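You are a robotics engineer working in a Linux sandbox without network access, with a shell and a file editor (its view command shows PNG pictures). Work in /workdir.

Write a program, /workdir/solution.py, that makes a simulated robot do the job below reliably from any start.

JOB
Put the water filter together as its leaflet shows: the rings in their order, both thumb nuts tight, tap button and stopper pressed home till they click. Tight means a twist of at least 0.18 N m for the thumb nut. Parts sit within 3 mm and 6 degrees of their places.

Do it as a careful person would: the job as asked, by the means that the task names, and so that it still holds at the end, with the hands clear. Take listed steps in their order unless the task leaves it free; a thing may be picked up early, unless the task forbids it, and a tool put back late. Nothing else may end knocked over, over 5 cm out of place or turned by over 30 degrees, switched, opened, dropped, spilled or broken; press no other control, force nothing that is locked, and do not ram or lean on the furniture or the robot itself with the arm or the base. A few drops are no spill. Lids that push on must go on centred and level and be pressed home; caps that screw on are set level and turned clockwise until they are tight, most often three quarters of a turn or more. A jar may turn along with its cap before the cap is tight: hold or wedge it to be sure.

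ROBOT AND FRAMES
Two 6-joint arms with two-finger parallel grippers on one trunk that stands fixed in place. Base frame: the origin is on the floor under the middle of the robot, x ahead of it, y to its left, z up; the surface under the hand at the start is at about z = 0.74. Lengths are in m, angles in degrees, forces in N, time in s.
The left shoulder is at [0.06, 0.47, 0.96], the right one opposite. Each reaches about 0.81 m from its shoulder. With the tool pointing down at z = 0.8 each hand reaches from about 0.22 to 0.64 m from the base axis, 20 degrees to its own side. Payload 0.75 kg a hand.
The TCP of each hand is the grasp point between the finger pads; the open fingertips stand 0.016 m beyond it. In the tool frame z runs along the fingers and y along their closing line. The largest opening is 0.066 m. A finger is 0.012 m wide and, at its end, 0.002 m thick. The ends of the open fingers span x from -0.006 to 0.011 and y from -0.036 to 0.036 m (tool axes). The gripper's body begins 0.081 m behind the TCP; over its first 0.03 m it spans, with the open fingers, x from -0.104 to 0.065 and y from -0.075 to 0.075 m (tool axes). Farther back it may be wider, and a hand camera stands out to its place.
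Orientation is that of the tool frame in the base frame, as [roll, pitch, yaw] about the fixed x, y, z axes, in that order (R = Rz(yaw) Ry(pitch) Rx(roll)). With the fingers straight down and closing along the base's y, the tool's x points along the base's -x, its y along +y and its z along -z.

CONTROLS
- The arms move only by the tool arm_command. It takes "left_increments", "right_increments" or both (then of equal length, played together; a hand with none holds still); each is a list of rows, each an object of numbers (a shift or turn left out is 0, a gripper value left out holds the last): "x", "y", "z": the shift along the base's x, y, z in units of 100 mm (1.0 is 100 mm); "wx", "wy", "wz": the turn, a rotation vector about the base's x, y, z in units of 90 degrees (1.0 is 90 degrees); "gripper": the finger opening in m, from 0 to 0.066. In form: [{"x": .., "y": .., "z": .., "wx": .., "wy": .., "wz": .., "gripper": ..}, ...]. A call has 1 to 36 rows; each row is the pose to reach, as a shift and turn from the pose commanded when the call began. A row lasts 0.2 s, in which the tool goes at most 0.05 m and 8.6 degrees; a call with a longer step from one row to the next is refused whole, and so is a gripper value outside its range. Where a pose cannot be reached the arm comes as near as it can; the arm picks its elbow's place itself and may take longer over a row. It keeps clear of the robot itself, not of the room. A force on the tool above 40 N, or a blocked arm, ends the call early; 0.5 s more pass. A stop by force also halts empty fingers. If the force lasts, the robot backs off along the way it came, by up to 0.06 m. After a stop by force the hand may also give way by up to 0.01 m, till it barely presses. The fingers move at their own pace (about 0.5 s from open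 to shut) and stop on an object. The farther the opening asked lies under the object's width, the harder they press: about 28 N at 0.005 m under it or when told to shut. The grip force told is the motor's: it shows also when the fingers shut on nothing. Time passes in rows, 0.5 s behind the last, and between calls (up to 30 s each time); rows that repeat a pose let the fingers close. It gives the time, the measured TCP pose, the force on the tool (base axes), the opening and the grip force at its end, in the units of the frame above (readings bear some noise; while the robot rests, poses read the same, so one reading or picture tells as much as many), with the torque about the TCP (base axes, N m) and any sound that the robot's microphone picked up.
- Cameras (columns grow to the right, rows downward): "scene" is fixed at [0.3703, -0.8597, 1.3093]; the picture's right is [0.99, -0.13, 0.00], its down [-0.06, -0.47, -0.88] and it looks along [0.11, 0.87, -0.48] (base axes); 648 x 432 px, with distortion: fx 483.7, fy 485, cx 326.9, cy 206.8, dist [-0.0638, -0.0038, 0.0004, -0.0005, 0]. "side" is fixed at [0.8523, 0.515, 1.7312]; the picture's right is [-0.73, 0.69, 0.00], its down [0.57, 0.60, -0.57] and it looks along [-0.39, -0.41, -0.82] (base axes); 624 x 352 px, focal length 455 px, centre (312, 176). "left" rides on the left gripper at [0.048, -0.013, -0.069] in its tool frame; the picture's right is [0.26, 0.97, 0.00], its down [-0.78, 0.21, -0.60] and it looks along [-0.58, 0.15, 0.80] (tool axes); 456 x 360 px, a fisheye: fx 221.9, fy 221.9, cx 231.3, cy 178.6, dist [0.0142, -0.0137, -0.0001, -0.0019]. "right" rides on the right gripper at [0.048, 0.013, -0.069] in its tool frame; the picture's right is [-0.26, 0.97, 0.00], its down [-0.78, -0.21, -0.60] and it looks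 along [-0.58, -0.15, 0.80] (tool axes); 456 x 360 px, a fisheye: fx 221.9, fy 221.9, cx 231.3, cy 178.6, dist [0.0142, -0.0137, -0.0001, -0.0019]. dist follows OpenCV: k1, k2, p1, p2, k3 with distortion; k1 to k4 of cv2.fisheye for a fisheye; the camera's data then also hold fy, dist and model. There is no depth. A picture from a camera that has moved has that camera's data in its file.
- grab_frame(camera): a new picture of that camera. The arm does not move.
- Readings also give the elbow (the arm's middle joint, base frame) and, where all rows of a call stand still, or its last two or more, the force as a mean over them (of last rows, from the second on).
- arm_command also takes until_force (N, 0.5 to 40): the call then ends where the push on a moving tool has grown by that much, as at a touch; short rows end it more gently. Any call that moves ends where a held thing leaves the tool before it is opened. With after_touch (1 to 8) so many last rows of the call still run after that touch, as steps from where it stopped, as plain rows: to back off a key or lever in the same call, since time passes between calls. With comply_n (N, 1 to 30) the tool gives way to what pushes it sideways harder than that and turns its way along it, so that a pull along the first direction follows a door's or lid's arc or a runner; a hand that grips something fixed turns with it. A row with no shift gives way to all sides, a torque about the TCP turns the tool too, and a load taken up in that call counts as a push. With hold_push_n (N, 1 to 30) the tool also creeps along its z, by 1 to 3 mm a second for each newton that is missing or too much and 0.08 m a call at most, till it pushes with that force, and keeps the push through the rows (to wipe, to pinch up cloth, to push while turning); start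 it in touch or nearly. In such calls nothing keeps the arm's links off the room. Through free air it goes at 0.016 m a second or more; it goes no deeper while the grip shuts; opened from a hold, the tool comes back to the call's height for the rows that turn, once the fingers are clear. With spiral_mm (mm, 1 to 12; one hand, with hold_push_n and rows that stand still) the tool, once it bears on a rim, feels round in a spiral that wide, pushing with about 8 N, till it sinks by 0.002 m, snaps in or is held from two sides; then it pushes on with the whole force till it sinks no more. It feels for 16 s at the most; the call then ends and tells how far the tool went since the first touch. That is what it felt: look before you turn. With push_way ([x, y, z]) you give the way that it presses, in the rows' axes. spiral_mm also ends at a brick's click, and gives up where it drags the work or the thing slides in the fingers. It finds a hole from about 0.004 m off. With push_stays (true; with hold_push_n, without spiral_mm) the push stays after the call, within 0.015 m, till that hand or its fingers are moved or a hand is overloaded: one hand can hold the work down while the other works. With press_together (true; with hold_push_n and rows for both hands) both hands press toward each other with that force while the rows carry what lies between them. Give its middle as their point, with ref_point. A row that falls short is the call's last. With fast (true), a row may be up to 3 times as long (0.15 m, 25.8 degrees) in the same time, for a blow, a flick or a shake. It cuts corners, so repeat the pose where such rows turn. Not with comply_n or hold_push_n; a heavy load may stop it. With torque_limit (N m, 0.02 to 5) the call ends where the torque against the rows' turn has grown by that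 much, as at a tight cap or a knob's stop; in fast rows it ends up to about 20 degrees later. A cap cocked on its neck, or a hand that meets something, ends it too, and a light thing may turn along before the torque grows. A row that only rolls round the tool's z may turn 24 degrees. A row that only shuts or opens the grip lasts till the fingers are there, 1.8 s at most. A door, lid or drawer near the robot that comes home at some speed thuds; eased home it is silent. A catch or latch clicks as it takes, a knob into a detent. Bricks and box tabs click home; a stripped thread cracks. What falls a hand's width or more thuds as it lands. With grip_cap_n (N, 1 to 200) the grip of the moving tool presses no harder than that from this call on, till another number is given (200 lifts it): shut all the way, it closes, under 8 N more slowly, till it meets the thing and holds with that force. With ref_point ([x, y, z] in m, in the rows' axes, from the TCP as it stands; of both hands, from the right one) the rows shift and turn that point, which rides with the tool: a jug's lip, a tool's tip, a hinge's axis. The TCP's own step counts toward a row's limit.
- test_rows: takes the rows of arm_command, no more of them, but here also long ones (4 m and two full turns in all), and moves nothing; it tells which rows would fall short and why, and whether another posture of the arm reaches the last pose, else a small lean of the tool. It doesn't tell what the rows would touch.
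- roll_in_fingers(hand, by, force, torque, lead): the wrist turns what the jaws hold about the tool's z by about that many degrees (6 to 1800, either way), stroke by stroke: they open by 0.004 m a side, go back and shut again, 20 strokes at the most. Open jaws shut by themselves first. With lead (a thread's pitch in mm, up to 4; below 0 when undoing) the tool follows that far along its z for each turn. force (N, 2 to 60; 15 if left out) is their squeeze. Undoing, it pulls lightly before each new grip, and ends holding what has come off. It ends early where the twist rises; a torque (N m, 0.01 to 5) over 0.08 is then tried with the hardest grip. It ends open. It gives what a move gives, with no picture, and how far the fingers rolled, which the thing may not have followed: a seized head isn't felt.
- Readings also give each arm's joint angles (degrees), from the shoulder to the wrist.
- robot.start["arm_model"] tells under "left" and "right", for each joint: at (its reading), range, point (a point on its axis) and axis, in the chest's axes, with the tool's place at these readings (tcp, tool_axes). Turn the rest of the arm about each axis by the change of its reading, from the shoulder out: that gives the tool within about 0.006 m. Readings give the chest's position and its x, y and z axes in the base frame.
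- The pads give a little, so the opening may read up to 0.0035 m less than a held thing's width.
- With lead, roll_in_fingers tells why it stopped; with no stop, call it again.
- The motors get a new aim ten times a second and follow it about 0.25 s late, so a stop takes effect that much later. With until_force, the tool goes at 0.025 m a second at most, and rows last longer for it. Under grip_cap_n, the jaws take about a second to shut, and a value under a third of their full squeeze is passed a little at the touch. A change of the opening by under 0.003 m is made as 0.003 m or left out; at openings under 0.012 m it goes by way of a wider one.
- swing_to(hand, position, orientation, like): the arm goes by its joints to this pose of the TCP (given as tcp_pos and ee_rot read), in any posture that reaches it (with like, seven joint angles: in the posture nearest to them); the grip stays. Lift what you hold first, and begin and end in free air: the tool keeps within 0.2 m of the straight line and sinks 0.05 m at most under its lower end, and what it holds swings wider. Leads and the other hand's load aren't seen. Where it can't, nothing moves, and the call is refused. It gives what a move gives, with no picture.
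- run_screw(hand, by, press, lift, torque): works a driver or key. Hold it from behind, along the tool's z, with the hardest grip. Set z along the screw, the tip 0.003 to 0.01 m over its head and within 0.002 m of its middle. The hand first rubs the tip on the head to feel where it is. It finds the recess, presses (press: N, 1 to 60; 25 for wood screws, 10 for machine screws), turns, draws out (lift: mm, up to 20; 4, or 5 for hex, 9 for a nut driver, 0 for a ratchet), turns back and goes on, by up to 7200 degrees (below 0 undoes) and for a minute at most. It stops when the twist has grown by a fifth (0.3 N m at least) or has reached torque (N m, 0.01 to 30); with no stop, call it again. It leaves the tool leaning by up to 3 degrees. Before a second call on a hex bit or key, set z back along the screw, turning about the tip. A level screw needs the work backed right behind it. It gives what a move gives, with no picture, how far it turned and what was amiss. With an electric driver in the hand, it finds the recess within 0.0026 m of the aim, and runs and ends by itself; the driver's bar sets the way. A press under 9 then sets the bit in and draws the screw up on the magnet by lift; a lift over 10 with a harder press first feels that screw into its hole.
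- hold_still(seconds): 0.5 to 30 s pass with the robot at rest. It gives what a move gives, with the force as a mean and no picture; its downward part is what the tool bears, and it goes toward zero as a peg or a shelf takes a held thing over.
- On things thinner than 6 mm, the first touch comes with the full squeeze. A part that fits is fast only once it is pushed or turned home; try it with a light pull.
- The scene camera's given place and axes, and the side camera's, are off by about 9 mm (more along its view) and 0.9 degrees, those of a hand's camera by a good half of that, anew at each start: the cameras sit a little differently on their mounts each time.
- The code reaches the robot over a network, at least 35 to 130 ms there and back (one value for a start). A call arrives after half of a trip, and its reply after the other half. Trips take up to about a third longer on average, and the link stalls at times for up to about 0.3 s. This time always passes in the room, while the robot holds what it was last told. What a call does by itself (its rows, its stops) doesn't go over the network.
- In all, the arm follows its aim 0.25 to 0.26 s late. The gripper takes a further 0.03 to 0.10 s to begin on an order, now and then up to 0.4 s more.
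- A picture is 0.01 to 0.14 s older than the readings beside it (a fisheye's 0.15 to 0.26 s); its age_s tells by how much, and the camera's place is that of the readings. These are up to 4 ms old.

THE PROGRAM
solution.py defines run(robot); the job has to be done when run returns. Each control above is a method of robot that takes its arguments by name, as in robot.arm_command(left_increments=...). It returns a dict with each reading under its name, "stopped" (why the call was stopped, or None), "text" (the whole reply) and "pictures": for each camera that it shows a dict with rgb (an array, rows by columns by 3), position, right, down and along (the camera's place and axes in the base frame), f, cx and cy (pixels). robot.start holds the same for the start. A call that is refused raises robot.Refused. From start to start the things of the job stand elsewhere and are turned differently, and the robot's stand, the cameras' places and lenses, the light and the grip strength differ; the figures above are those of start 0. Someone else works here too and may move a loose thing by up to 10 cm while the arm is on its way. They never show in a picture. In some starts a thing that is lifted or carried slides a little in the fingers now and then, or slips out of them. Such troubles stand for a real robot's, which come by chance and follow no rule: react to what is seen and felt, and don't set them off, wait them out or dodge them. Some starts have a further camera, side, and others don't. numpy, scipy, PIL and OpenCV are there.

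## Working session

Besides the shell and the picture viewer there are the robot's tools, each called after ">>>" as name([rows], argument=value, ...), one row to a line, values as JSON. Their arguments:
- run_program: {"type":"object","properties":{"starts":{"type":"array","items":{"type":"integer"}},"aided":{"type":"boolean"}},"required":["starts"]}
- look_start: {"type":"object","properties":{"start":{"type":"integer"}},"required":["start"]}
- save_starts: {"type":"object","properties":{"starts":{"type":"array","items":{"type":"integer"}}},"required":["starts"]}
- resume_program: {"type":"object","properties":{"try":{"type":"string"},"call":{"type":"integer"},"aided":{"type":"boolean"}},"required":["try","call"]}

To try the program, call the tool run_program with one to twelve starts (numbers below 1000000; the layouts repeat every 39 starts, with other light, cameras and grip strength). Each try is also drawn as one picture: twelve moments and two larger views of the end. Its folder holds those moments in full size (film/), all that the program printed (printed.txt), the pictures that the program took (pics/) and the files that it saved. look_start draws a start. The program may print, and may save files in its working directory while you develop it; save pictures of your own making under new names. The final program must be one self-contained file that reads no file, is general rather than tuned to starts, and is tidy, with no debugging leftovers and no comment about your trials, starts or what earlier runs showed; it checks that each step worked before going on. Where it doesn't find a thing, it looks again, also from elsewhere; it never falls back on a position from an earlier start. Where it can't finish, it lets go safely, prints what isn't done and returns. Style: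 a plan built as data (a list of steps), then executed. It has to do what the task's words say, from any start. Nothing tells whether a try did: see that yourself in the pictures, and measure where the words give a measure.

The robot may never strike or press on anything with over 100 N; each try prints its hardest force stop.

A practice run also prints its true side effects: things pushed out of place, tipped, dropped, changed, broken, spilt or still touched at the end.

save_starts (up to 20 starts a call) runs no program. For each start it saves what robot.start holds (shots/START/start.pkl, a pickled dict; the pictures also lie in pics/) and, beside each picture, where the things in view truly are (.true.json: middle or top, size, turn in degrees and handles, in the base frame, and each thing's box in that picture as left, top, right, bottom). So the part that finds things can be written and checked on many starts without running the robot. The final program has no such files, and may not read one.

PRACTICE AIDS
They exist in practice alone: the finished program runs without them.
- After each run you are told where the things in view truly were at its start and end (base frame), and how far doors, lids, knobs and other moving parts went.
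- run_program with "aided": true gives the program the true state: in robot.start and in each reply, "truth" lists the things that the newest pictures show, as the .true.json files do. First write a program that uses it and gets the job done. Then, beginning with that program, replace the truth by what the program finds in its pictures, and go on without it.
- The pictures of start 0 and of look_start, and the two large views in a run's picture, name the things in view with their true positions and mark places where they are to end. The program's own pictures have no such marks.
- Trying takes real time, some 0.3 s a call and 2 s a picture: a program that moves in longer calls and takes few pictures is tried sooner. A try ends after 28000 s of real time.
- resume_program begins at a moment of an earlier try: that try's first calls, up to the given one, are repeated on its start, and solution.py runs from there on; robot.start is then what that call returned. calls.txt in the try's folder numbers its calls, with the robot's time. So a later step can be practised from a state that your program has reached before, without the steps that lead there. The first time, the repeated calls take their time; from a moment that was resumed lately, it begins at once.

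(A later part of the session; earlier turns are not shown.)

>>> run_program(starts=[5,7,9,30,31,23,29,25,12,37,1,2], aided=true)

```text
start 5: the program ran to its end; ended at 102 s after 52 calls; force stops 0; side effects: none; picture: runs/031_start5/film.png
truly, at the start (base frame, m): filter base middle [0.56, -0.035, 0.861], turned -90.0 degrees; rubber seat middle [0.415, 0.109, 0.756], turned 105.0 degrees; mineral ring middle [0.552, 0.394, 0.761], turned -152.0 degrees; upper tank middle [0.599, 0.245, 0.804], turned -90.0 degrees; carbon ring middle [0.478, 0.426, 0.755], turned 114.0 degrees; ceramic candle middle [0.516, 0.098, 0.783], turned 88.0 degrees; rubber seat middle [0.404, -0.49, 0.752], turned -8.0 degrees; mineral ring middle [0.417, -0.313, 0.761], turned -90.0 degrees; carbon ring middle [0.436, -0.242, 0.761], turned 8.0 degrees; sand ring middle [0.384, 0.412, 0.758], turned 144.0 degrees; sand ring middle [0.413, -0.056, 0.761], turned 107.0 degrees; ceramic candle middle [0.438, -0.383, 0.783], turned 6.0 degrees; tank lid middle [0.604, -0.286, 0.769], turned 138.0 degrees; thumb nut middle [0.481, 0.281, 0.76], turned 5.0 degrees; thumb nut middle [0.569, -0.456, 0.76], turned -153.0 degrees; filler stopper middle [0.36, -0.214, 0.753], turned -142.0 degrees
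truly, at the end (base frame, m): filter base middle [0.56, -0.035, 0.861], turned -90.0 degrees; rubber seat middle [0.415, 0.109, 0.756], turned 105.0 degrees; mineral ring middle [0.552, 0.394, 0.761], turned -152.0 degrees; upper tank middle [0.599, 0.245, 0.804], turned -90.0 degrees; carbon ring middle [0.478, 0.426, 0.755], turned 114.0 degrees; ceramic candle middle [0.516, 0.098, 0.783], turned 88.0 degrees; rubber seat middle [0.404, -0.49, 0.752], turned -8.0 degrees; mineral ring middle [0.417, -0.313, 0.761], turned -90.0 degrees; carbon ring middle [0.436, -0.242, 0.761], turned 8.0 degrees; sand ring middle [0.384, 0.412, 0.758], turned 144.0 degrees; sand ring middle [0.413, -0.056, 0.761], turned 107.0 degrees; ceramic candle middle [0.438, -0.383, 0.783], turned 6.0 degrees; tank lid middle [0.604, -0.286, 0.769], turned 138.0 degrees; thumb nut middle [0.481, 0.281, 0.76], turned 5.0 degrees; thumb nut middle [0.569, -0.456, 0.76], turned -153.0 degrees; filler stopper middle [0.36, -0.214, 0.753], turned -142.0 degrees

start 7: the program ran to its end; ended at 101 s after 52 calls; force stops 0; side effects: none; picture: runs/031_start7/film.png
truly, at the start (base frame, m): filter base middle [0.569, 0.006, 0.861], turned -86.0 degrees; rubber seat middle [0.347, 0.096, 0.756], turned -132.0 degrees; mineral ring middle [0.337, 0.44, 0.761], turned -49.0 degrees; upper tank middle [0.558, 0.298, 0.804], turned -88.0 degrees; carbon ring middle [0.391, 0.241, 0.761], turned -142.0 degrees; ceramic candle middle [0.638, 0.153, 0.783], turned -156.0 degrees; rubber seat middle [0.383, -0.409, 0.756], turned -83.0 degrees; mineral ring middle [0.35, -0.274, 0.759], turned -108.0 degrees; carbon ring middle [0.367, 0.016, 0.761], turned -49.0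 degrees; sand ring middle [0.32, 0.368, 0.757], turned 70.0 degrees; sand ring middle [0.42, -0.053, 0.761], turned -79.0 degrees; ceramic candle middle [0.475, -0.131, 0.783], turned -88.0 degrees; tank lid middle [0.564, -0.411, 0.769], turned -51.0 degrees; thumb nut middle [0.417, 0.313, 0.76], turned 87.0 degrees; thumb nut middle [0.424, -0.201, 0.76], turned 68.0 degrees; filler stopper middle [0.576, -0.125, 0.764], turned -157.0 degrees
truly, at the end (base frame, m): filter base middle [0.569, 0.006, 0.861], turned -86.0 degrees; rubber seat middle [0.347, 0.096, 0.756], turned -132.0 degrees; mineral ring middle [0.337, 0.44, 0.761], turned -49.0 degrees; upper tank middle [0.558, 0.298, 0.804], turned -88.0 degrees; carbon ring middle [0.391, 0.241, 0.761], turned -142.0 degrees; ceramic candle middle [0.638, 0.153, 0.783], turned -156.0 degrees; rubber seat middle [0.383, -0.409, 0.756], turned -83.0 degrees; mineral ring middle [0.35, -0.274, 0.759], turned -108.0 degrees; carbon ring middle [0.367, 0.016, 0.761], turned -49.0 degrees; sand ring middle [0.32, 0.368, 0.757], turned 70.0 degrees; sand ring middle [0.42, -0.053, 0.761], turned -79.0 degrees; ceramic candle middle [0.475, -0.131, 0.783], turned -88.0 degrees; tank lid middle [0.564, -0.411, 0.769], turned -51.0 degrees; thumb nut middle [0.417, 0.313, 0.76], turned 87.0 degrees; thumb nut middle [0.424, -0.201, 0.76], turned 68.0 degrees; filler stopper middle [0.576, -0.125, 0.764], turned -157.0 degrees

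start 9: the program ran to its end; ended at 101 s after 52 calls; force stops 0; side effects: none; picture: runs/031_start9/film.png
truly, at the start (base frame, m): filter base middle [0.547, 0.051, 0.861], turned -87.0 degrees; rubber seat middle [0.38, 0.178, 0.756], turned -9.0 degrees; mineral ring middle [0.519, 0.468, 0.761], turned -94.0 degrees; upper tank middle [0.573, 0.332, 0.804], turned -87.0 degrees; carbon ring middle [0.367, 0.501, 0.755], turned 72.0 degrees; ceramic candle middle [0.577, 0.192, 0.783], turned 45.0 degrees; rubber seat middle [0.499, -0.388, 0.756], turned -71.0 degrees; mineral ring middle [0.418, -0.261, 0.761], turned -113.0 degrees; carbon ring middle [0.414, -0.151, 0.761], turned -87.0 degrees; sand ring middle [0.411, 0.397, 0.761], turned 86.0 degrees; sand ring middle [0.391, -0.091, 0.761], turned 64.0 degrees; ceramic candle middle [0.383, 0.036, 0.783], turned 153.0 degrees; tank lid middle [0.555, -0.237, 0.769], turned -92.0 degrees; thumb nut middle [0.38, 0.339, 0.76], turned -15.0 degrees; thumb nut middle [0.409, -0.385, 0.76], turned 50.0 degrees; filler stopper middle [0.488, -0.099, 0.764], turned 177.0 degrees
truly, at the end (base frame, m): filter base middle [0.547, 0.051, 0.861], turned -87.0 degrees; rubber seat middle [0.38, 0.178, 0.756], turned -9.0 degrees; mineral ring middle [0.519, 0.468, 0.761], turned -94.0 degrees; upper tank middle [0.573, 0.332, 0.804], turned -87.0 degrees; carbon ring middle [0.367, 0.501, 0.755], turned 72.0 degrees; ceramic candle middle [0.577, 0.192, 0.783], turned 45.0 degrees; rubber seat middle [0.499, -0.388, 0.756], turned -71.0 degrees; mineral ring middle [0.418, -0.261, 0.761], turned -113.0 degrees; carbon ring middle [0.414, -0.151, 0.761], turned -87.0 degrees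; sand ring middle [0.411, 0.397, 0.761], turned 86.0 degrees; sand ring middle [0.391, -0.091, 0.761], turned 64.0 degrees; ceramic candle middle [0.383, 0.036, 0.783], turned 153.0 degrees; tank lid middle [0.555, -0.237, 0.769], turned -92.0 degrees; thumb nut middle [0.38, 0.339, 0.76], turned -15.0 degrees; thumb nut middle [0.409, -0.385, 0.76], turned 50.0 degrees; filler stopper middle [0.488, -0.099, 0.764], turned 177.0 degrees

start 30: the program ran to its end; ended at 100 s after 52 calls; force stops 0; side effects: none; picture: runs/031_start30/film.png
truly, at the start (base frame, m): filter base middle [0.532, 0.006, 0.861], turned -91.0 degrees; rubber seat middle [0.344, 0.194, 0.754], turned 71.0 degrees; mineral ring middle [0.425, 0.242, 0.761], turned -118.0 degrees; upper tank middle [0.641, 0.37, 0.804], turned -88.0 degrees; carbon ring middle [0.656, 0.152, 0.761], turned 47.0 degrees; ceramic candle middle [0.475, 0.152, 0.783], turned -91.0 degrees; rubber seat middle [0.333, -0.426, 0.755], turned 105.0 degrees; mineral ring middle [0.328, -0.349, 0.757], turned -109.0 degrees; carbon ring middle [0.364, -0.242, 0.761], turned 67.0 degrees; sand ring middle [0.502, 0.226, 0.761], turned -180.0 degrees; sand ring middle [0.352, -0.01, 0.761], turned 7.0 degrees; ceramic candle middle [0.445, -0.455, 0.778], turned 141.0 degrees; tank lid middle [0.566, -0.275, 0.769], turned -91.0 degrees; thumb nut middle [0.566, 0.244, 0.76], turned -33.0 degrees; thumb nut middle [0.442, -0.255, 0.76], turned 52.0 degrees; filler stopper middle [0.48, -0.147, 0.764], turned -105.0 degrees
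truly, at the end (base frame, m): filter base middle [0.532, 0.006, 0.861], turned -91.0 degrees; rubber seat middle [0.344, 0.194, 0.754], turned 71.0 degrees; mineral ring middle [0.425, 0.242, 0.761], turned -118.0 degrees; upper tank middle [0.641, 0.37, 0.804], turned -88.0 degrees; carbon ring middle [0.656, 0.152, 0.761], turned 47.0 degrees; ceramic candle middle [0.475, 0.152, 0.783], turned -91.0 degrees; rubber seat middle [0.333, -0.426, 0.755], turned 105.0 degrees; mineral ring middle [0.328, -0.349, 0.757], turned -109.0 degrees; carbon ring middle [0.364, -0.242, 0.761], turned 67.0 degrees; sand ring middle [0.502, 0.226, 0.761], turned -180.0 degrees; sand ring middle [0.352, -0.01, 0.761], turned 7.0 degrees; ceramic candle middle [0.445, -0.455, 0.778], turned 141.0 degrees; tank lid middle [0.566, -0.275, 0.769], turned -91.0 degrees; thumb nut middle [0.566, 0.244, 0.76], turned -33.0 degrees; thumb nut middle [0.442, -0.255, 0.76], turned 52.0 degrees; filler stopper middle [0.48, -0.147, 0.764], turned -105.0 degrees

start 31: the program ran to its end; ended at 104 s after 52 calls; force stops 0; side effects: none; picture: runs/031_start31/film.png
truly, at the start (base frame, m): filter base middle [0.54, -0.031, 0.861], turned -88.0 degrees; rubber seat middle [0.657, 0.203, 0.756], turned 55.0 degrees; mineral ring middle [0.389, 0.388, 0.761], turned -66.0 degrees; upper tank middle [0.535, 0.421, 0.803], turned 86.0 degrees; carbon ring middle [0.416, 0.254, 0.761], turned 13.0 degrees; ceramic candle middle [0.365, -0.072, 0.783], turned -139.0 degrees; rubber seat middle [0.446, -0.474, 0.756], turned -123.0 degrees; mineral ring middle [0.389, -0.347, 0.761], turned 149.0 degrees; carbon ring middle [0.404, -0.246, 0.761], turned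 -175.0 degrees; sand ring middle [0.397, 0.325, 0.761], turned -179.0 degrees; sand ring middle [0.544, 0.115, 0.761], turned -69.0 degrees; ceramic candle middle [0.486, -0.178, 0.783], turned -88.0 degrees; tank lid middle [0.553, -0.315, 0.769], turned -84.0 degrees; thumb nut middle [0.328, 0.3, 0.751], turned -140.0 degrees; thumb nut middle [0.568, -0.45, 0.76], turned -101.0 degrees; filler stopper middle [0.559, -0.18, 0.764], turned -76.0 degrees
truly, at the end (base frame, m): filter base middle [0.54, -0.031, 0.861], turned -88.0 degrees; rubber seat middle [0.657, 0.203, 0.756], turned 55.0 degrees; mineral ring middle [0.389, 0.388, 0.761], turned -66.0 degrees; upper tank middle [0.535, 0.421, 0.803], turned 86.0 degrees; carbon ring middle [0.416, 0.254, 0.761], turned 13.0 degrees; ceramic candle middle [0.365, -0.072, 0.783], turned -139.0 degrees; rubber seat middle [0.446, -0.474, 0.756], turned -123.0 degrees; mineral ring middle [0.389, -0.347, 0.761], turned 149.0 degrees; carbon ring middle [0.404, -0.246, 0.761], turned -175.0 degrees; sand ring middle [0.397, 0.325, 0.761], turned -179.0 degrees; sand ring middle [0.544, 0.115, 0.761], turned -69.0 degrees; ceramic candle middle [0.486, -0.178, 0.783], turned -88.0 degrees; tank lid middle [0.553, -0.315, 0.769], turned -84.0 degrees; thumb nut middle [0.328, 0.3, 0.751], turned -140.0 degrees; thumb nut middle [0.568, -0.45, 0.76], turned -101.0 degrees; filler stopper middle [0.559, -0.18, 0.764], turned -76.0 degrees

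start 23: the program ran to its end; ended at 100 s after 52 calls; force stops 0; side effects: none; picture: runs/031_start23/film.png
truly, at the start (base frame, m): filter base middle [0.457, 0.061, 0.861], turned -91.0 degrees; rubber seat middle [0.341, 0.305, 0.756], turned 111.0 degrees; mineral ring middle [0.469, 0.199, 0.761], turned 149.0 degrees; upper tank middle [0.503, 0.34, 0.804], turned -91.0 degrees; carbon ring middle [0.308, 0.521, 0.755], turned 92.0 degrees; ceramic candle middle [0.295, 0.191, 0.783], turned 51.0 degrees; rubber seat middle [0.288, -0.38, 0.755], turned -65.0 degrees; mineral ring middle [0.364, -0.276, 0.761], turned 152.0 degrees; carbon ring middle [0.258, -0.122, 0.757], turned -122.0 degrees; sand ring middle [0.462, 0.484, 0.761], turned 164.0 degrees; sand ring middle [0.294, 0.028, 0.761], turned 147.0 degrees; ceramic candle middle [0.394, -0.083, 0.783], turned -91.0 degrees; tank lid middle [0.524, -0.258, 0.769], turned -9.0 degrees; thumb nut middle [0.268, 0.405, 0.751], turned -20.0 degrees; thumb nut middle [0.388, -0.197, 0.76], turned 78.0 degrees; filler stopper middle [0.677, 0.19, 0.752], turned -106.0 degrees
truly, at the end (base frame, m): filter base middle [0.457, 0.061, 0.861], turned -91.0 degrees; rubber seat middle [0.341, 0.305, 0.756], turned 111.0 degrees; mineral ring middle [0.469, 0.199, 0.761], turned 149.0 degrees; upper tank middle [0.503, 0.34, 0.804], turned -91.0 degrees; carbon ring middle [0.308, 0.521, 0.755], turned 92.0 degrees; ceramic candle middle [0.295, 0.191, 0.783], turned 51.0 degrees; rubber seat middle [0.288, -0.38, 0.755], turned -65.0 degrees; mineral ring middle [0.364, -0.276, 0.761], turned 152.0 degrees; carbon ring middle [0.258, -0.122, 0.757], turned -122.0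 degrees; sand ring middle [0.462, 0.484, 0.761], turned 164.0 degrees; sand ring middle [0.294, 0.028, 0.761], turned 147.0 degrees; ceramic candle middle [0.394, -0.083, 0.783], turned -91.0 degrees; tank lid middle [0.524, -0.258, 0.769], turned -9.0 degrees; thumb nut middle [0.268, 0.405, 0.751], turned -20.0 degrees; thumb nut middle [0.388, -0.197, 0.76], turned 78.0 degrees; filler stopper middle [0.677, 0.19, 0.752], turned -106.0 degrees

start 29: the program ran to its end; ended at 103 s after 52 calls; force stops 0; side effects: none; picture: runs/031_start29/film.png
truly, at the start (base frame, m): filter base middle [0.461, -0.03, 0.861], turned -88.0 degrees; rubber seat middle [0.267, -0.04, 0.754], turned 147.0 degrees; mineral ring middle [0.312, 0.148, 0.761], turned -88.0 degrees; upper tank middle [0.498, 0.324, 0.804], turned -175.0 degrees; carbon ring middle [0.284, 0.36, 0.761], turned -32.0 degrees; ceramic candle middle [0.365, 0.24, 0.783], turned 178.0 degrees; rubber seat middle [0.389, -0.472, 0.756], turned -67.0 degrees; mineral ring middle [0.328, -0.313, 0.761], turned -88.0 degrees; carbon ring middle [0.311, -0.176, 0.761], turned -93.0 degrees; sand ring middle [0.575, 0.195, 0.761], turned 22.0 degrees; sand ring middle [0.412, -0.304, 0.761], turned -178.0 degrees; ceramic candle middle [0.394, -0.226, 0.783], turned -101.0 degrees; tank lid middle [0.558, -0.362, 0.769], turned -165.0 degrees; thumb nut middle [0.248, 0.238, 0.754], turned -92.0 degrees; thumb nut middle [0.398, -0.358, 0.76], turned -172.0 degrees; filler stopper middle [0.66, -0.079, 0.752], turned 37.0 degrees
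truly, at the end (base frame, m): filter base middle [0.461, -0.03, 0.861], turned -88.0 degrees; rubber seat middle [0.267, -0.04, 0.754], turned 147.0 degrees; mineral ring middle [0.312, 0.148, 0.761], turned -88.0 degrees; upper tank middle [0.498, 0.324, 0.804], turned -175.0 degrees; carbon ring middle [0.284, 0.36, 0.761], turned -32.0 degrees; ceramic candle middle [0.365, 0.24, 0.783], turned 178.0 degrees; rubber seat middle [0.389, -0.472, 0.756], turned -67.0 degrees; mineral ring middle [0.328, -0.313, 0.761], turned -88.0 degrees; carbon ring middle [0.311, -0.176, 0.761], turned -93.0 degrees; sand ring middle [0.575, 0.195, 0.761], turned 22.0 degrees; sand ring middle [0.412, -0.304, 0.761], turned -178.0 degrees; ceramic candle middle [0.394, -0.226, 0.783], turned -101.0 degrees; tank lid middle [0.558, -0.362, 0.769], turned -165.0 degrees; thumb nut middle [0.248, 0.238, 0.754], turned -92.0 degrees; thumb nut middle [0.398, -0.358, 0.76], turned -172.0 degrees; filler stopper middle [0.66, -0.079, 0.752], turned 37.0 degrees

start 25: the program ran to its end; ended at 102 s after 52 calls; force stops 0; side effects: none; picture: runs/031_start25/film.png
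truly, at the start (base frame, m): filter base middle [0.475, -0.034, 0.861], turned -86.0 degrees; rubber seat middle [0.286, 0.06, 0.756], turned -90.0 degrees; mineral ring middle [0.489, 0.143, 0.761], turned 85.0 degrees; upper tank middle [0.513, 0.357, 0.804], turned -68.0 degrees; carbon ring middle [0.586, 0.183, 0.761], turned -110.0 degrees; ceramic candle middle [0.27, 0.3, 0.783], turned -139.0 degrees; rubber seat middle [0.452, -0.459, 0.756], turned 170.0 degrees; mineral ring middle [0.329, -0.111, 0.761], turned -174.0 degrees; carbon ring middle [0.364, -0.274, 0.761], turned -49.0 degrees; sand ring middle [0.3, 0.162, 0.761], turned 169.0 degrees; sand ring middle [0.284, -0.04, 0.759], turned 108.0 degrees; ceramic candle middle [0.424, -0.183, 0.783], turned -86.0 degrees; tank lid middle [0.532, -0.311, 0.769], turned -86.0 degrees; thumb nut middle [0.247, 0.387, 0.754], turned -113.0 degrees; thumb nut middle [0.336, -0.496, 0.751], turned -109.0 degrees; filler stopper middle [0.575, -0.168, 0.764], turned 9.0 degrees
truly, at the end (base frame, m): filter base middle [0.475, -0.034, 0.861], turned -86.0 degrees; rubber seat middle [0.286, 0.06, 0.756], turned -90.0 degrees; mineral ring middle [0.489, 0.143, 0.761], turned 85.0 degrees; upper tank middle [0.513, 0.357, 0.804], turned -68.0 degrees; carbon ring middle [0.586, 0.183, 0.761], turned -110.0 degrees; ceramic candle middle [0.27, 0.3, 0.783], turned -139.0 degrees; rubber seat middle [0.452, -0.459, 0.756], turned 170.0 degrees; mineral ring middle [0.329, -0.111, 0.761], turned -174.0 degrees; carbon ring middle [0.364, -0.274, 0.761], turned -49.0 degrees; sand ring middle [0.3, 0.162, 0.761], turned 169.0 degrees; sand ring middle [0.284, -0.04, 0.759], turned 108.0 degrees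; ceramic candle middle [0.424, -0.183, 0.783], turned -86.0 degrees; tank lid middle [0.532, -0.311, 0.769], turned -86.0 degrees; thumb nut middle [0.247, 0.387, 0.754], turned -113.0 degrees; thumb nut middle [0.336, -0.496, 0.751], turned -109.0 degrees; filler stopper middle [0.575, -0.168, 0.764], turned 9.0 degrees

start 12: the program ran to its end; ended at 103 s after 52 calls; force stops 0; side effects: none; picture: runs/031_start12/film.png
truly, at the start (base frame, m): filter base middle [0.463, -0.001, 0.861], turned -91.0 degrees; rubber seat middle [0.285, 0.042, 0.756], turned 149.0 degrees; mineral ring middle [0.272, 0.204, 0.758], turned 92.0 degrees; upper tank middle [0.506, 0.279, 0.804], turned -91.0 degrees; carbon ring middle [0.349, 0.217, 0.761], turned 103.0 degrees; ceramic candle middle [0.431, 0.139, 0.783], turned -73.0 degrees; rubber seat middle [0.383, -0.3, 0.756], turned 61.0 degrees; mineral ring middle [0.295, -0.445, 0.759], turned 179.0 degrees; carbon ring middle [0.353, -0.424, 0.761], turned -6.0 degrees; sand ring middle [0.31, 0.448, 0.758], turned 72.0 degrees; sand ring middle [0.27, -0.063, 0.759], turned -105.0 degrees; ceramic candle middle [0.388, -0.14, 0.783], turned -17.0 degrees; tank lid middle [0.559, -0.357, 0.769], turned -112.0 degrees; thumb nut middle [0.486, 0.393, 0.76], turned -3.0 degrees; thumb nut middle [0.29, -0.333, 0.76], turned -78.0 degrees; filler stopper middle [0.62, 0.067, 0.757], turned -12.0 degrees
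truly, at the end (base frame, m): filter base middle [0.463, -0.001, 0.861], turned -91.0 degrees; rubber seat middle [0.285, 0.042, 0.756], turned 149.0 degrees; mineral ring middle [0.272, 0.204, 0.758], turned 92.0 degrees; upper tank middle [0.506, 0.279, 0.804], turned -91.0 degrees; carbon ring middle [0.349, 0.217, 0.761], turned 103.0 degrees; ceramic candle middle [0.431, 0.139, 0.783], turned -73.0 degrees; rubber seat middle [0.383, -0.3, 0.756], turned 61.0 degrees; mineral ring middle [0.295, -0.445, 0.759], turned 179.0 degrees; carbon ring middle [0.353, -0.424, 0.761], turned -6.0 degrees; sand ring middle [0.31, 0.448, 0.758], turned 72.0 degrees; sand ring middle [0.27, -0.063, 0.759], turned -105.0 degrees; ceramic candle middle [0.388, -0.14, 0.783], turned -17.0 degrees; tank lid middle [0.559, -0.357, 0.769], turned -112.0 degrees; thumb nut middle [0.486, 0.393, 0.76], turned -3.0 degrees; thumb nut middle [0.29, -0.333, 0.76], turned -78.0 degrees; filler stopper middle [0.62, 0.067, 0.757], turned -12.0 degrees

start 37: the program ran to its end; ended at 103 s after 52 calls; force stops 0; side effects: none; picture: runs/031_start37/film.png
truly, at the start (base frame, m): filter base middle [0.462, -0.113, 0.861], turned -90.0 degrees; rubber seat middle [0.307, 0.14, 0.756], turned 78.0 degrees; mineral ring middle [0.393, 0.103, 0.761], turned -30.0 degrees; upper tank middle [0.604, 0.184, 0.804], turned 71.0 degrees; carbon ring middle [0.296, -0.113, 0.761], turned -66.0 degrees; ceramic candle middle [0.292, 0.012, 0.783], turned -57.0 degrees; rubber seat middle [0.27, -0.489, 0.755], turned -179.0 degrees; mineral ring middle [0.289, -0.372, 0.761], turned -56.0 degrees; carbon ring middle [0.345, -0.448, 0.761], turned 174.0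 degrees; sand ring middle [0.451, 0.321, 0.761], turned -114.0 degrees; sand ring middle [0.294, -0.202, 0.761], turned -168.0 degrees; ceramic candle middle [0.32, -0.292, 0.783], turned 168.0 degrees; tank lid middle [0.499, -0.394, 0.769], turned -90.0 degrees; thumb nut middle [0.304, 0.3, 0.76], turned -50.0 degrees; thumb nut middle [0.463, -0.514, 0.76], turned 132.0 degrees; filler stopper middle [0.626, -0.242, 0.757], turned 136.0 degrees
truly, at the end (base frame, m): filter base middle [0.462, -0.113, 0.861], turned -90.0 degrees; rubber seat middle [0.307, 0.14, 0.756], turned 78.0 degrees; mineral ring middle [0.393, 0.103, 0.761], turned -30.0 degrees; upper tank middle [0.604, 0.184, 0.804], turned 71.0 degrees; carbon ring middle [0.296, -0.113, 0.761], turned -66.0 degrees; ceramic candle middle [0.292, 0.012, 0.783], turned -57.0 degrees; rubber seat middle [0.27, -0.489, 0.755], turned -179.0 degrees; mineral ring middle [0.289, -0.372, 0.761], turned -56.0 degrees; carbon ring middle [0.345, -0.448, 0.761], turned 174.0 degrees; sand ring middle [0.451, 0.321, 0.761], turned -114.0 degrees; sand ring middle [0.294, -0.202, 0.761], turned -168.0 degrees; ceramic candle middle [0.32, -0.292, 0.783], turned 168.0 degrees; tank lid middle [0.499, -0.394, 0.769], turned -90.0 degrees; thumb nut middle [0.304, 0.3, 0.76], turned -50.0 degrees; thumb nut middle [0.463, -0.514, 0.76], turned 132.0 degrees; filler stopper middle [0.626, -0.242, 0.757], turned 136.0 degrees

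start 1: the program ran to its end; ended at 100 s after 52 calls; force stops 0; side effects: none; picture: runs/031_start1/film.png
truly, at the start (base frame, m): filter base middle [0.495, -0.024, 0.861], turned -90.0 degrees; rubber seat middle [0.317, 0.068, 0.756], turned 24.0 degrees; mineral ring middle [0.353, 0.199, 0.761], turned -85.0 degrees; upper tank middle [0.626, 0.286, 0.804], turned 75.0 degrees; carbon ring middle [0.478, 0.402, 0.761], turned -177.0 degrees; ceramic candle middle [0.433, 0.121, 0.783], turned -90.0 degrees; rubber seat middle [0.355, -0.386, 0.756], turned -90.0 degrees; mineral ring middle [0.285, -0.307, 0.749], turned 17.0 degrees; carbon ring middle [0.33, -0.232, 0.761], turned -57.0 degrees; sand ring middle [0.326, 0.328, 0.761], turned -176.0 degrees; sand ring middle [0.33, 0.0, 0.761], turned 73.0 degrees; ceramic candle middle [0.417, -0.235, 0.783], turned 26.0 degrees; tank lid middle [0.557, -0.422, 0.769], turned 97.0 degrees; thumb nut middle [0.319, 0.393, 0.76], turned -109.0 degrees; thumb nut middle [0.504, -0.262, 0.76], turned -61.0 degrees; filler stopper middle [0.56, -0.169, 0.764], turned -1.0 degrees
truly, at the end (base frame, m): filter base middle [0.495, -0.024, 0.861], turned -90.0 degrees; rubber seat middle [0.317, 0.068, 0.756], turned 24.0 degrees; mineral ring middle [0.353, 0.199, 0.761], turned -85.0 degrees; upper tank middle [0.626, 0.286, 0.804], turned 75.0 degrees; carbon ring middle [0.478, 0.402, 0.761], turned -177.0 degrees; ceramic candle middle [0.433, 0.121, 0.783], turned -90.0 degrees; rubber seat middle [0.355, -0.386, 0.756], turned -90.0 degrees; mineral ring middle [0.285, -0.307, 0.749], turned 17.0 degrees; carbon ring middle [0.33, -0.232, 0.761], turned -57.0 degrees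; sand ring middle [0.326, 0.328, 0.761], turned -176.0 degrees; sand ring middle [0.33, 0.0, 0.761], turned 73.0 degrees; ceramic candle middle [0.417, -0.235, 0.783], turned 26.0 degrees; tank lid middle [0.557, -0.422, 0.769], turned 97.0 degrees; thumb nut middle [0.319, 0.393, 0.76], turned -109.0 degrees; thumb nut middle [0.504, -0.262, 0.76], turned -61.0 degrees; filler stopper middle [0.56, -0.169, 0.764], turned -1.0 degrees

start 2: the program ran to its end; ended at 101 s after 52 calls; force stops 0; side effects: none; picture: runs/031_start2/film.png
truly, at the start (base frame, m): filter base middle [0.498, 0.032, 0.861], turned -100.0 degrees; rubber seat middle [0.28, 0.113, 0.756], turned 37.0 degrees; mineral ring middle [0.272, 0.231, 0.761], turned 31.0 degrees; upper tank middle [0.533, 0.369, 0.804], turned -103.0 degrees; carbon ring middle [0.438, 0.185, 0.761], turned 85.0 degrees; ceramic candle middle [0.367, 0.221, 0.783], turned 81.0 degrees; rubber seat middle [0.427, -0.196, 0.756], turned 71.0 degrees; mineral ring middle [0.234, -0.245, 0.758], turned -137.0 degrees; carbon ring middle [0.315, 0.021, 0.761], turned -33.0 degrees; sand ring middle [0.285, 0.366, 0.761], turned 86.0 degrees; sand ring middle [0.528, -0.157, 0.761], turned 31.0 degrees; ceramic candle middle [0.37, -0.107, 0.783], turned -92.0 degrees; tank lid middle [0.432, -0.416, 0.767], turned -16.0 degrees; thumb nut middle [0.348, 0.446, 0.76], turned -57.0 degrees; thumb nut middle [0.25, -0.414, 0.748], turned -129.0 degrees; filler stopper middle [0.46, -0.118, 0.764], turned 15.0 degrees
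truly, at the end (base frame, m): filter base middle [0.498, 0.032, 0.861], turned -100.0 degrees; rubber seat middle [0.28, 0.113, 0.756], turned 37.0 degrees; mineral ring middle [0.272, 0.231, 0.761], turned 31.0 degrees; upper tank middle [0.533, 0.369, 0.804], turned -103.0 degrees; carbon ring middle [0.438, 0.185, 0.761], turned 85.0 degrees; ceramic candle middle [0.367, 0.221, 0.783], turned 81.0 degrees; rubber seat middle [0.427, -0.196, 0.756], turned 71.0 degrees; mineral ring middle [0.234, -0.245, 0.758], turned -137.0 degrees; carbon ring middle [0.315, 0.021, 0.761], turned -33.0 degrees; sand ring middle [0.285, 0.366, 0.761], turned 86.0 degrees; sand ring middle [0.528, -0.157, 0.761], turned 31.0 degrees; ceramic candle middle [0.37, -0.107, 0.783], turned -92.0 degrees; tank lid middle [0.432, -0.416, 0.767], turned -16.0 degrees; thumb nut middle [0.348, 0.446, 0.76], turned -57.0 degrees; thumb nut middle [0.25, -0.414, 0.748], turned -129.0 degrees; filler stopper middle [0.46, -0.118, 0.764], turned 15.0 degrees
```

```bash
cd /workdir; ls; ls src exp; wc -l src/*.py
```

```text
__pycache__
an1.py
cal1.py
cal2.out
cal2.pkl
cal2.py
cal3.py
cal4.py
cal5.py
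cals.json
col1.py
dev.py
dev_fit.py
exp
fing.pkl
fing1.py
fing2.py
fing3.pkl
fing3.py
fing4.py
fing5.py
fing6.py
fr1.py
fr2.py
lib_dev.py
mk.sh
par.sh
pics
runs
shots
shp1.pkl
shp1.py
shp2.py
shp3.py
solution.py
src
start0
stiff1.py
stiff2.py
stiff3.py
sv1.py
t1.py
t2.py
t3.py
t4.py
v
exp:
base.py
e1.py
e10.py
e11.py
e12.py
e13.py
e14.py
e15.py
e16.py
e17.py
e18.py
e19.py
e2.py
e20.py
e21.py
e22.py
e23.py
e3.py
e4.py
e5.py
e6.py
e7.py
e8.py
e9.py
kin.py
log.py
phys.py

src:
a_geom.py
b_kinematics.py
c_camera.py
d_shapes.py
e_fitting.py
f_arm.py
g_room.py
h_grasps.py
i_survey.py
  110 src/a_geom.py
   90 src/b_kinematics.py
  135 src/c_camera.py
   98 src/d_shapes.py
  197 src/e_fitting.py
  156 src/f_arm.py
  128 src/g_room.py
  139 src/h_grasps.py
  254 src/i_survey.py
 1307 total
```

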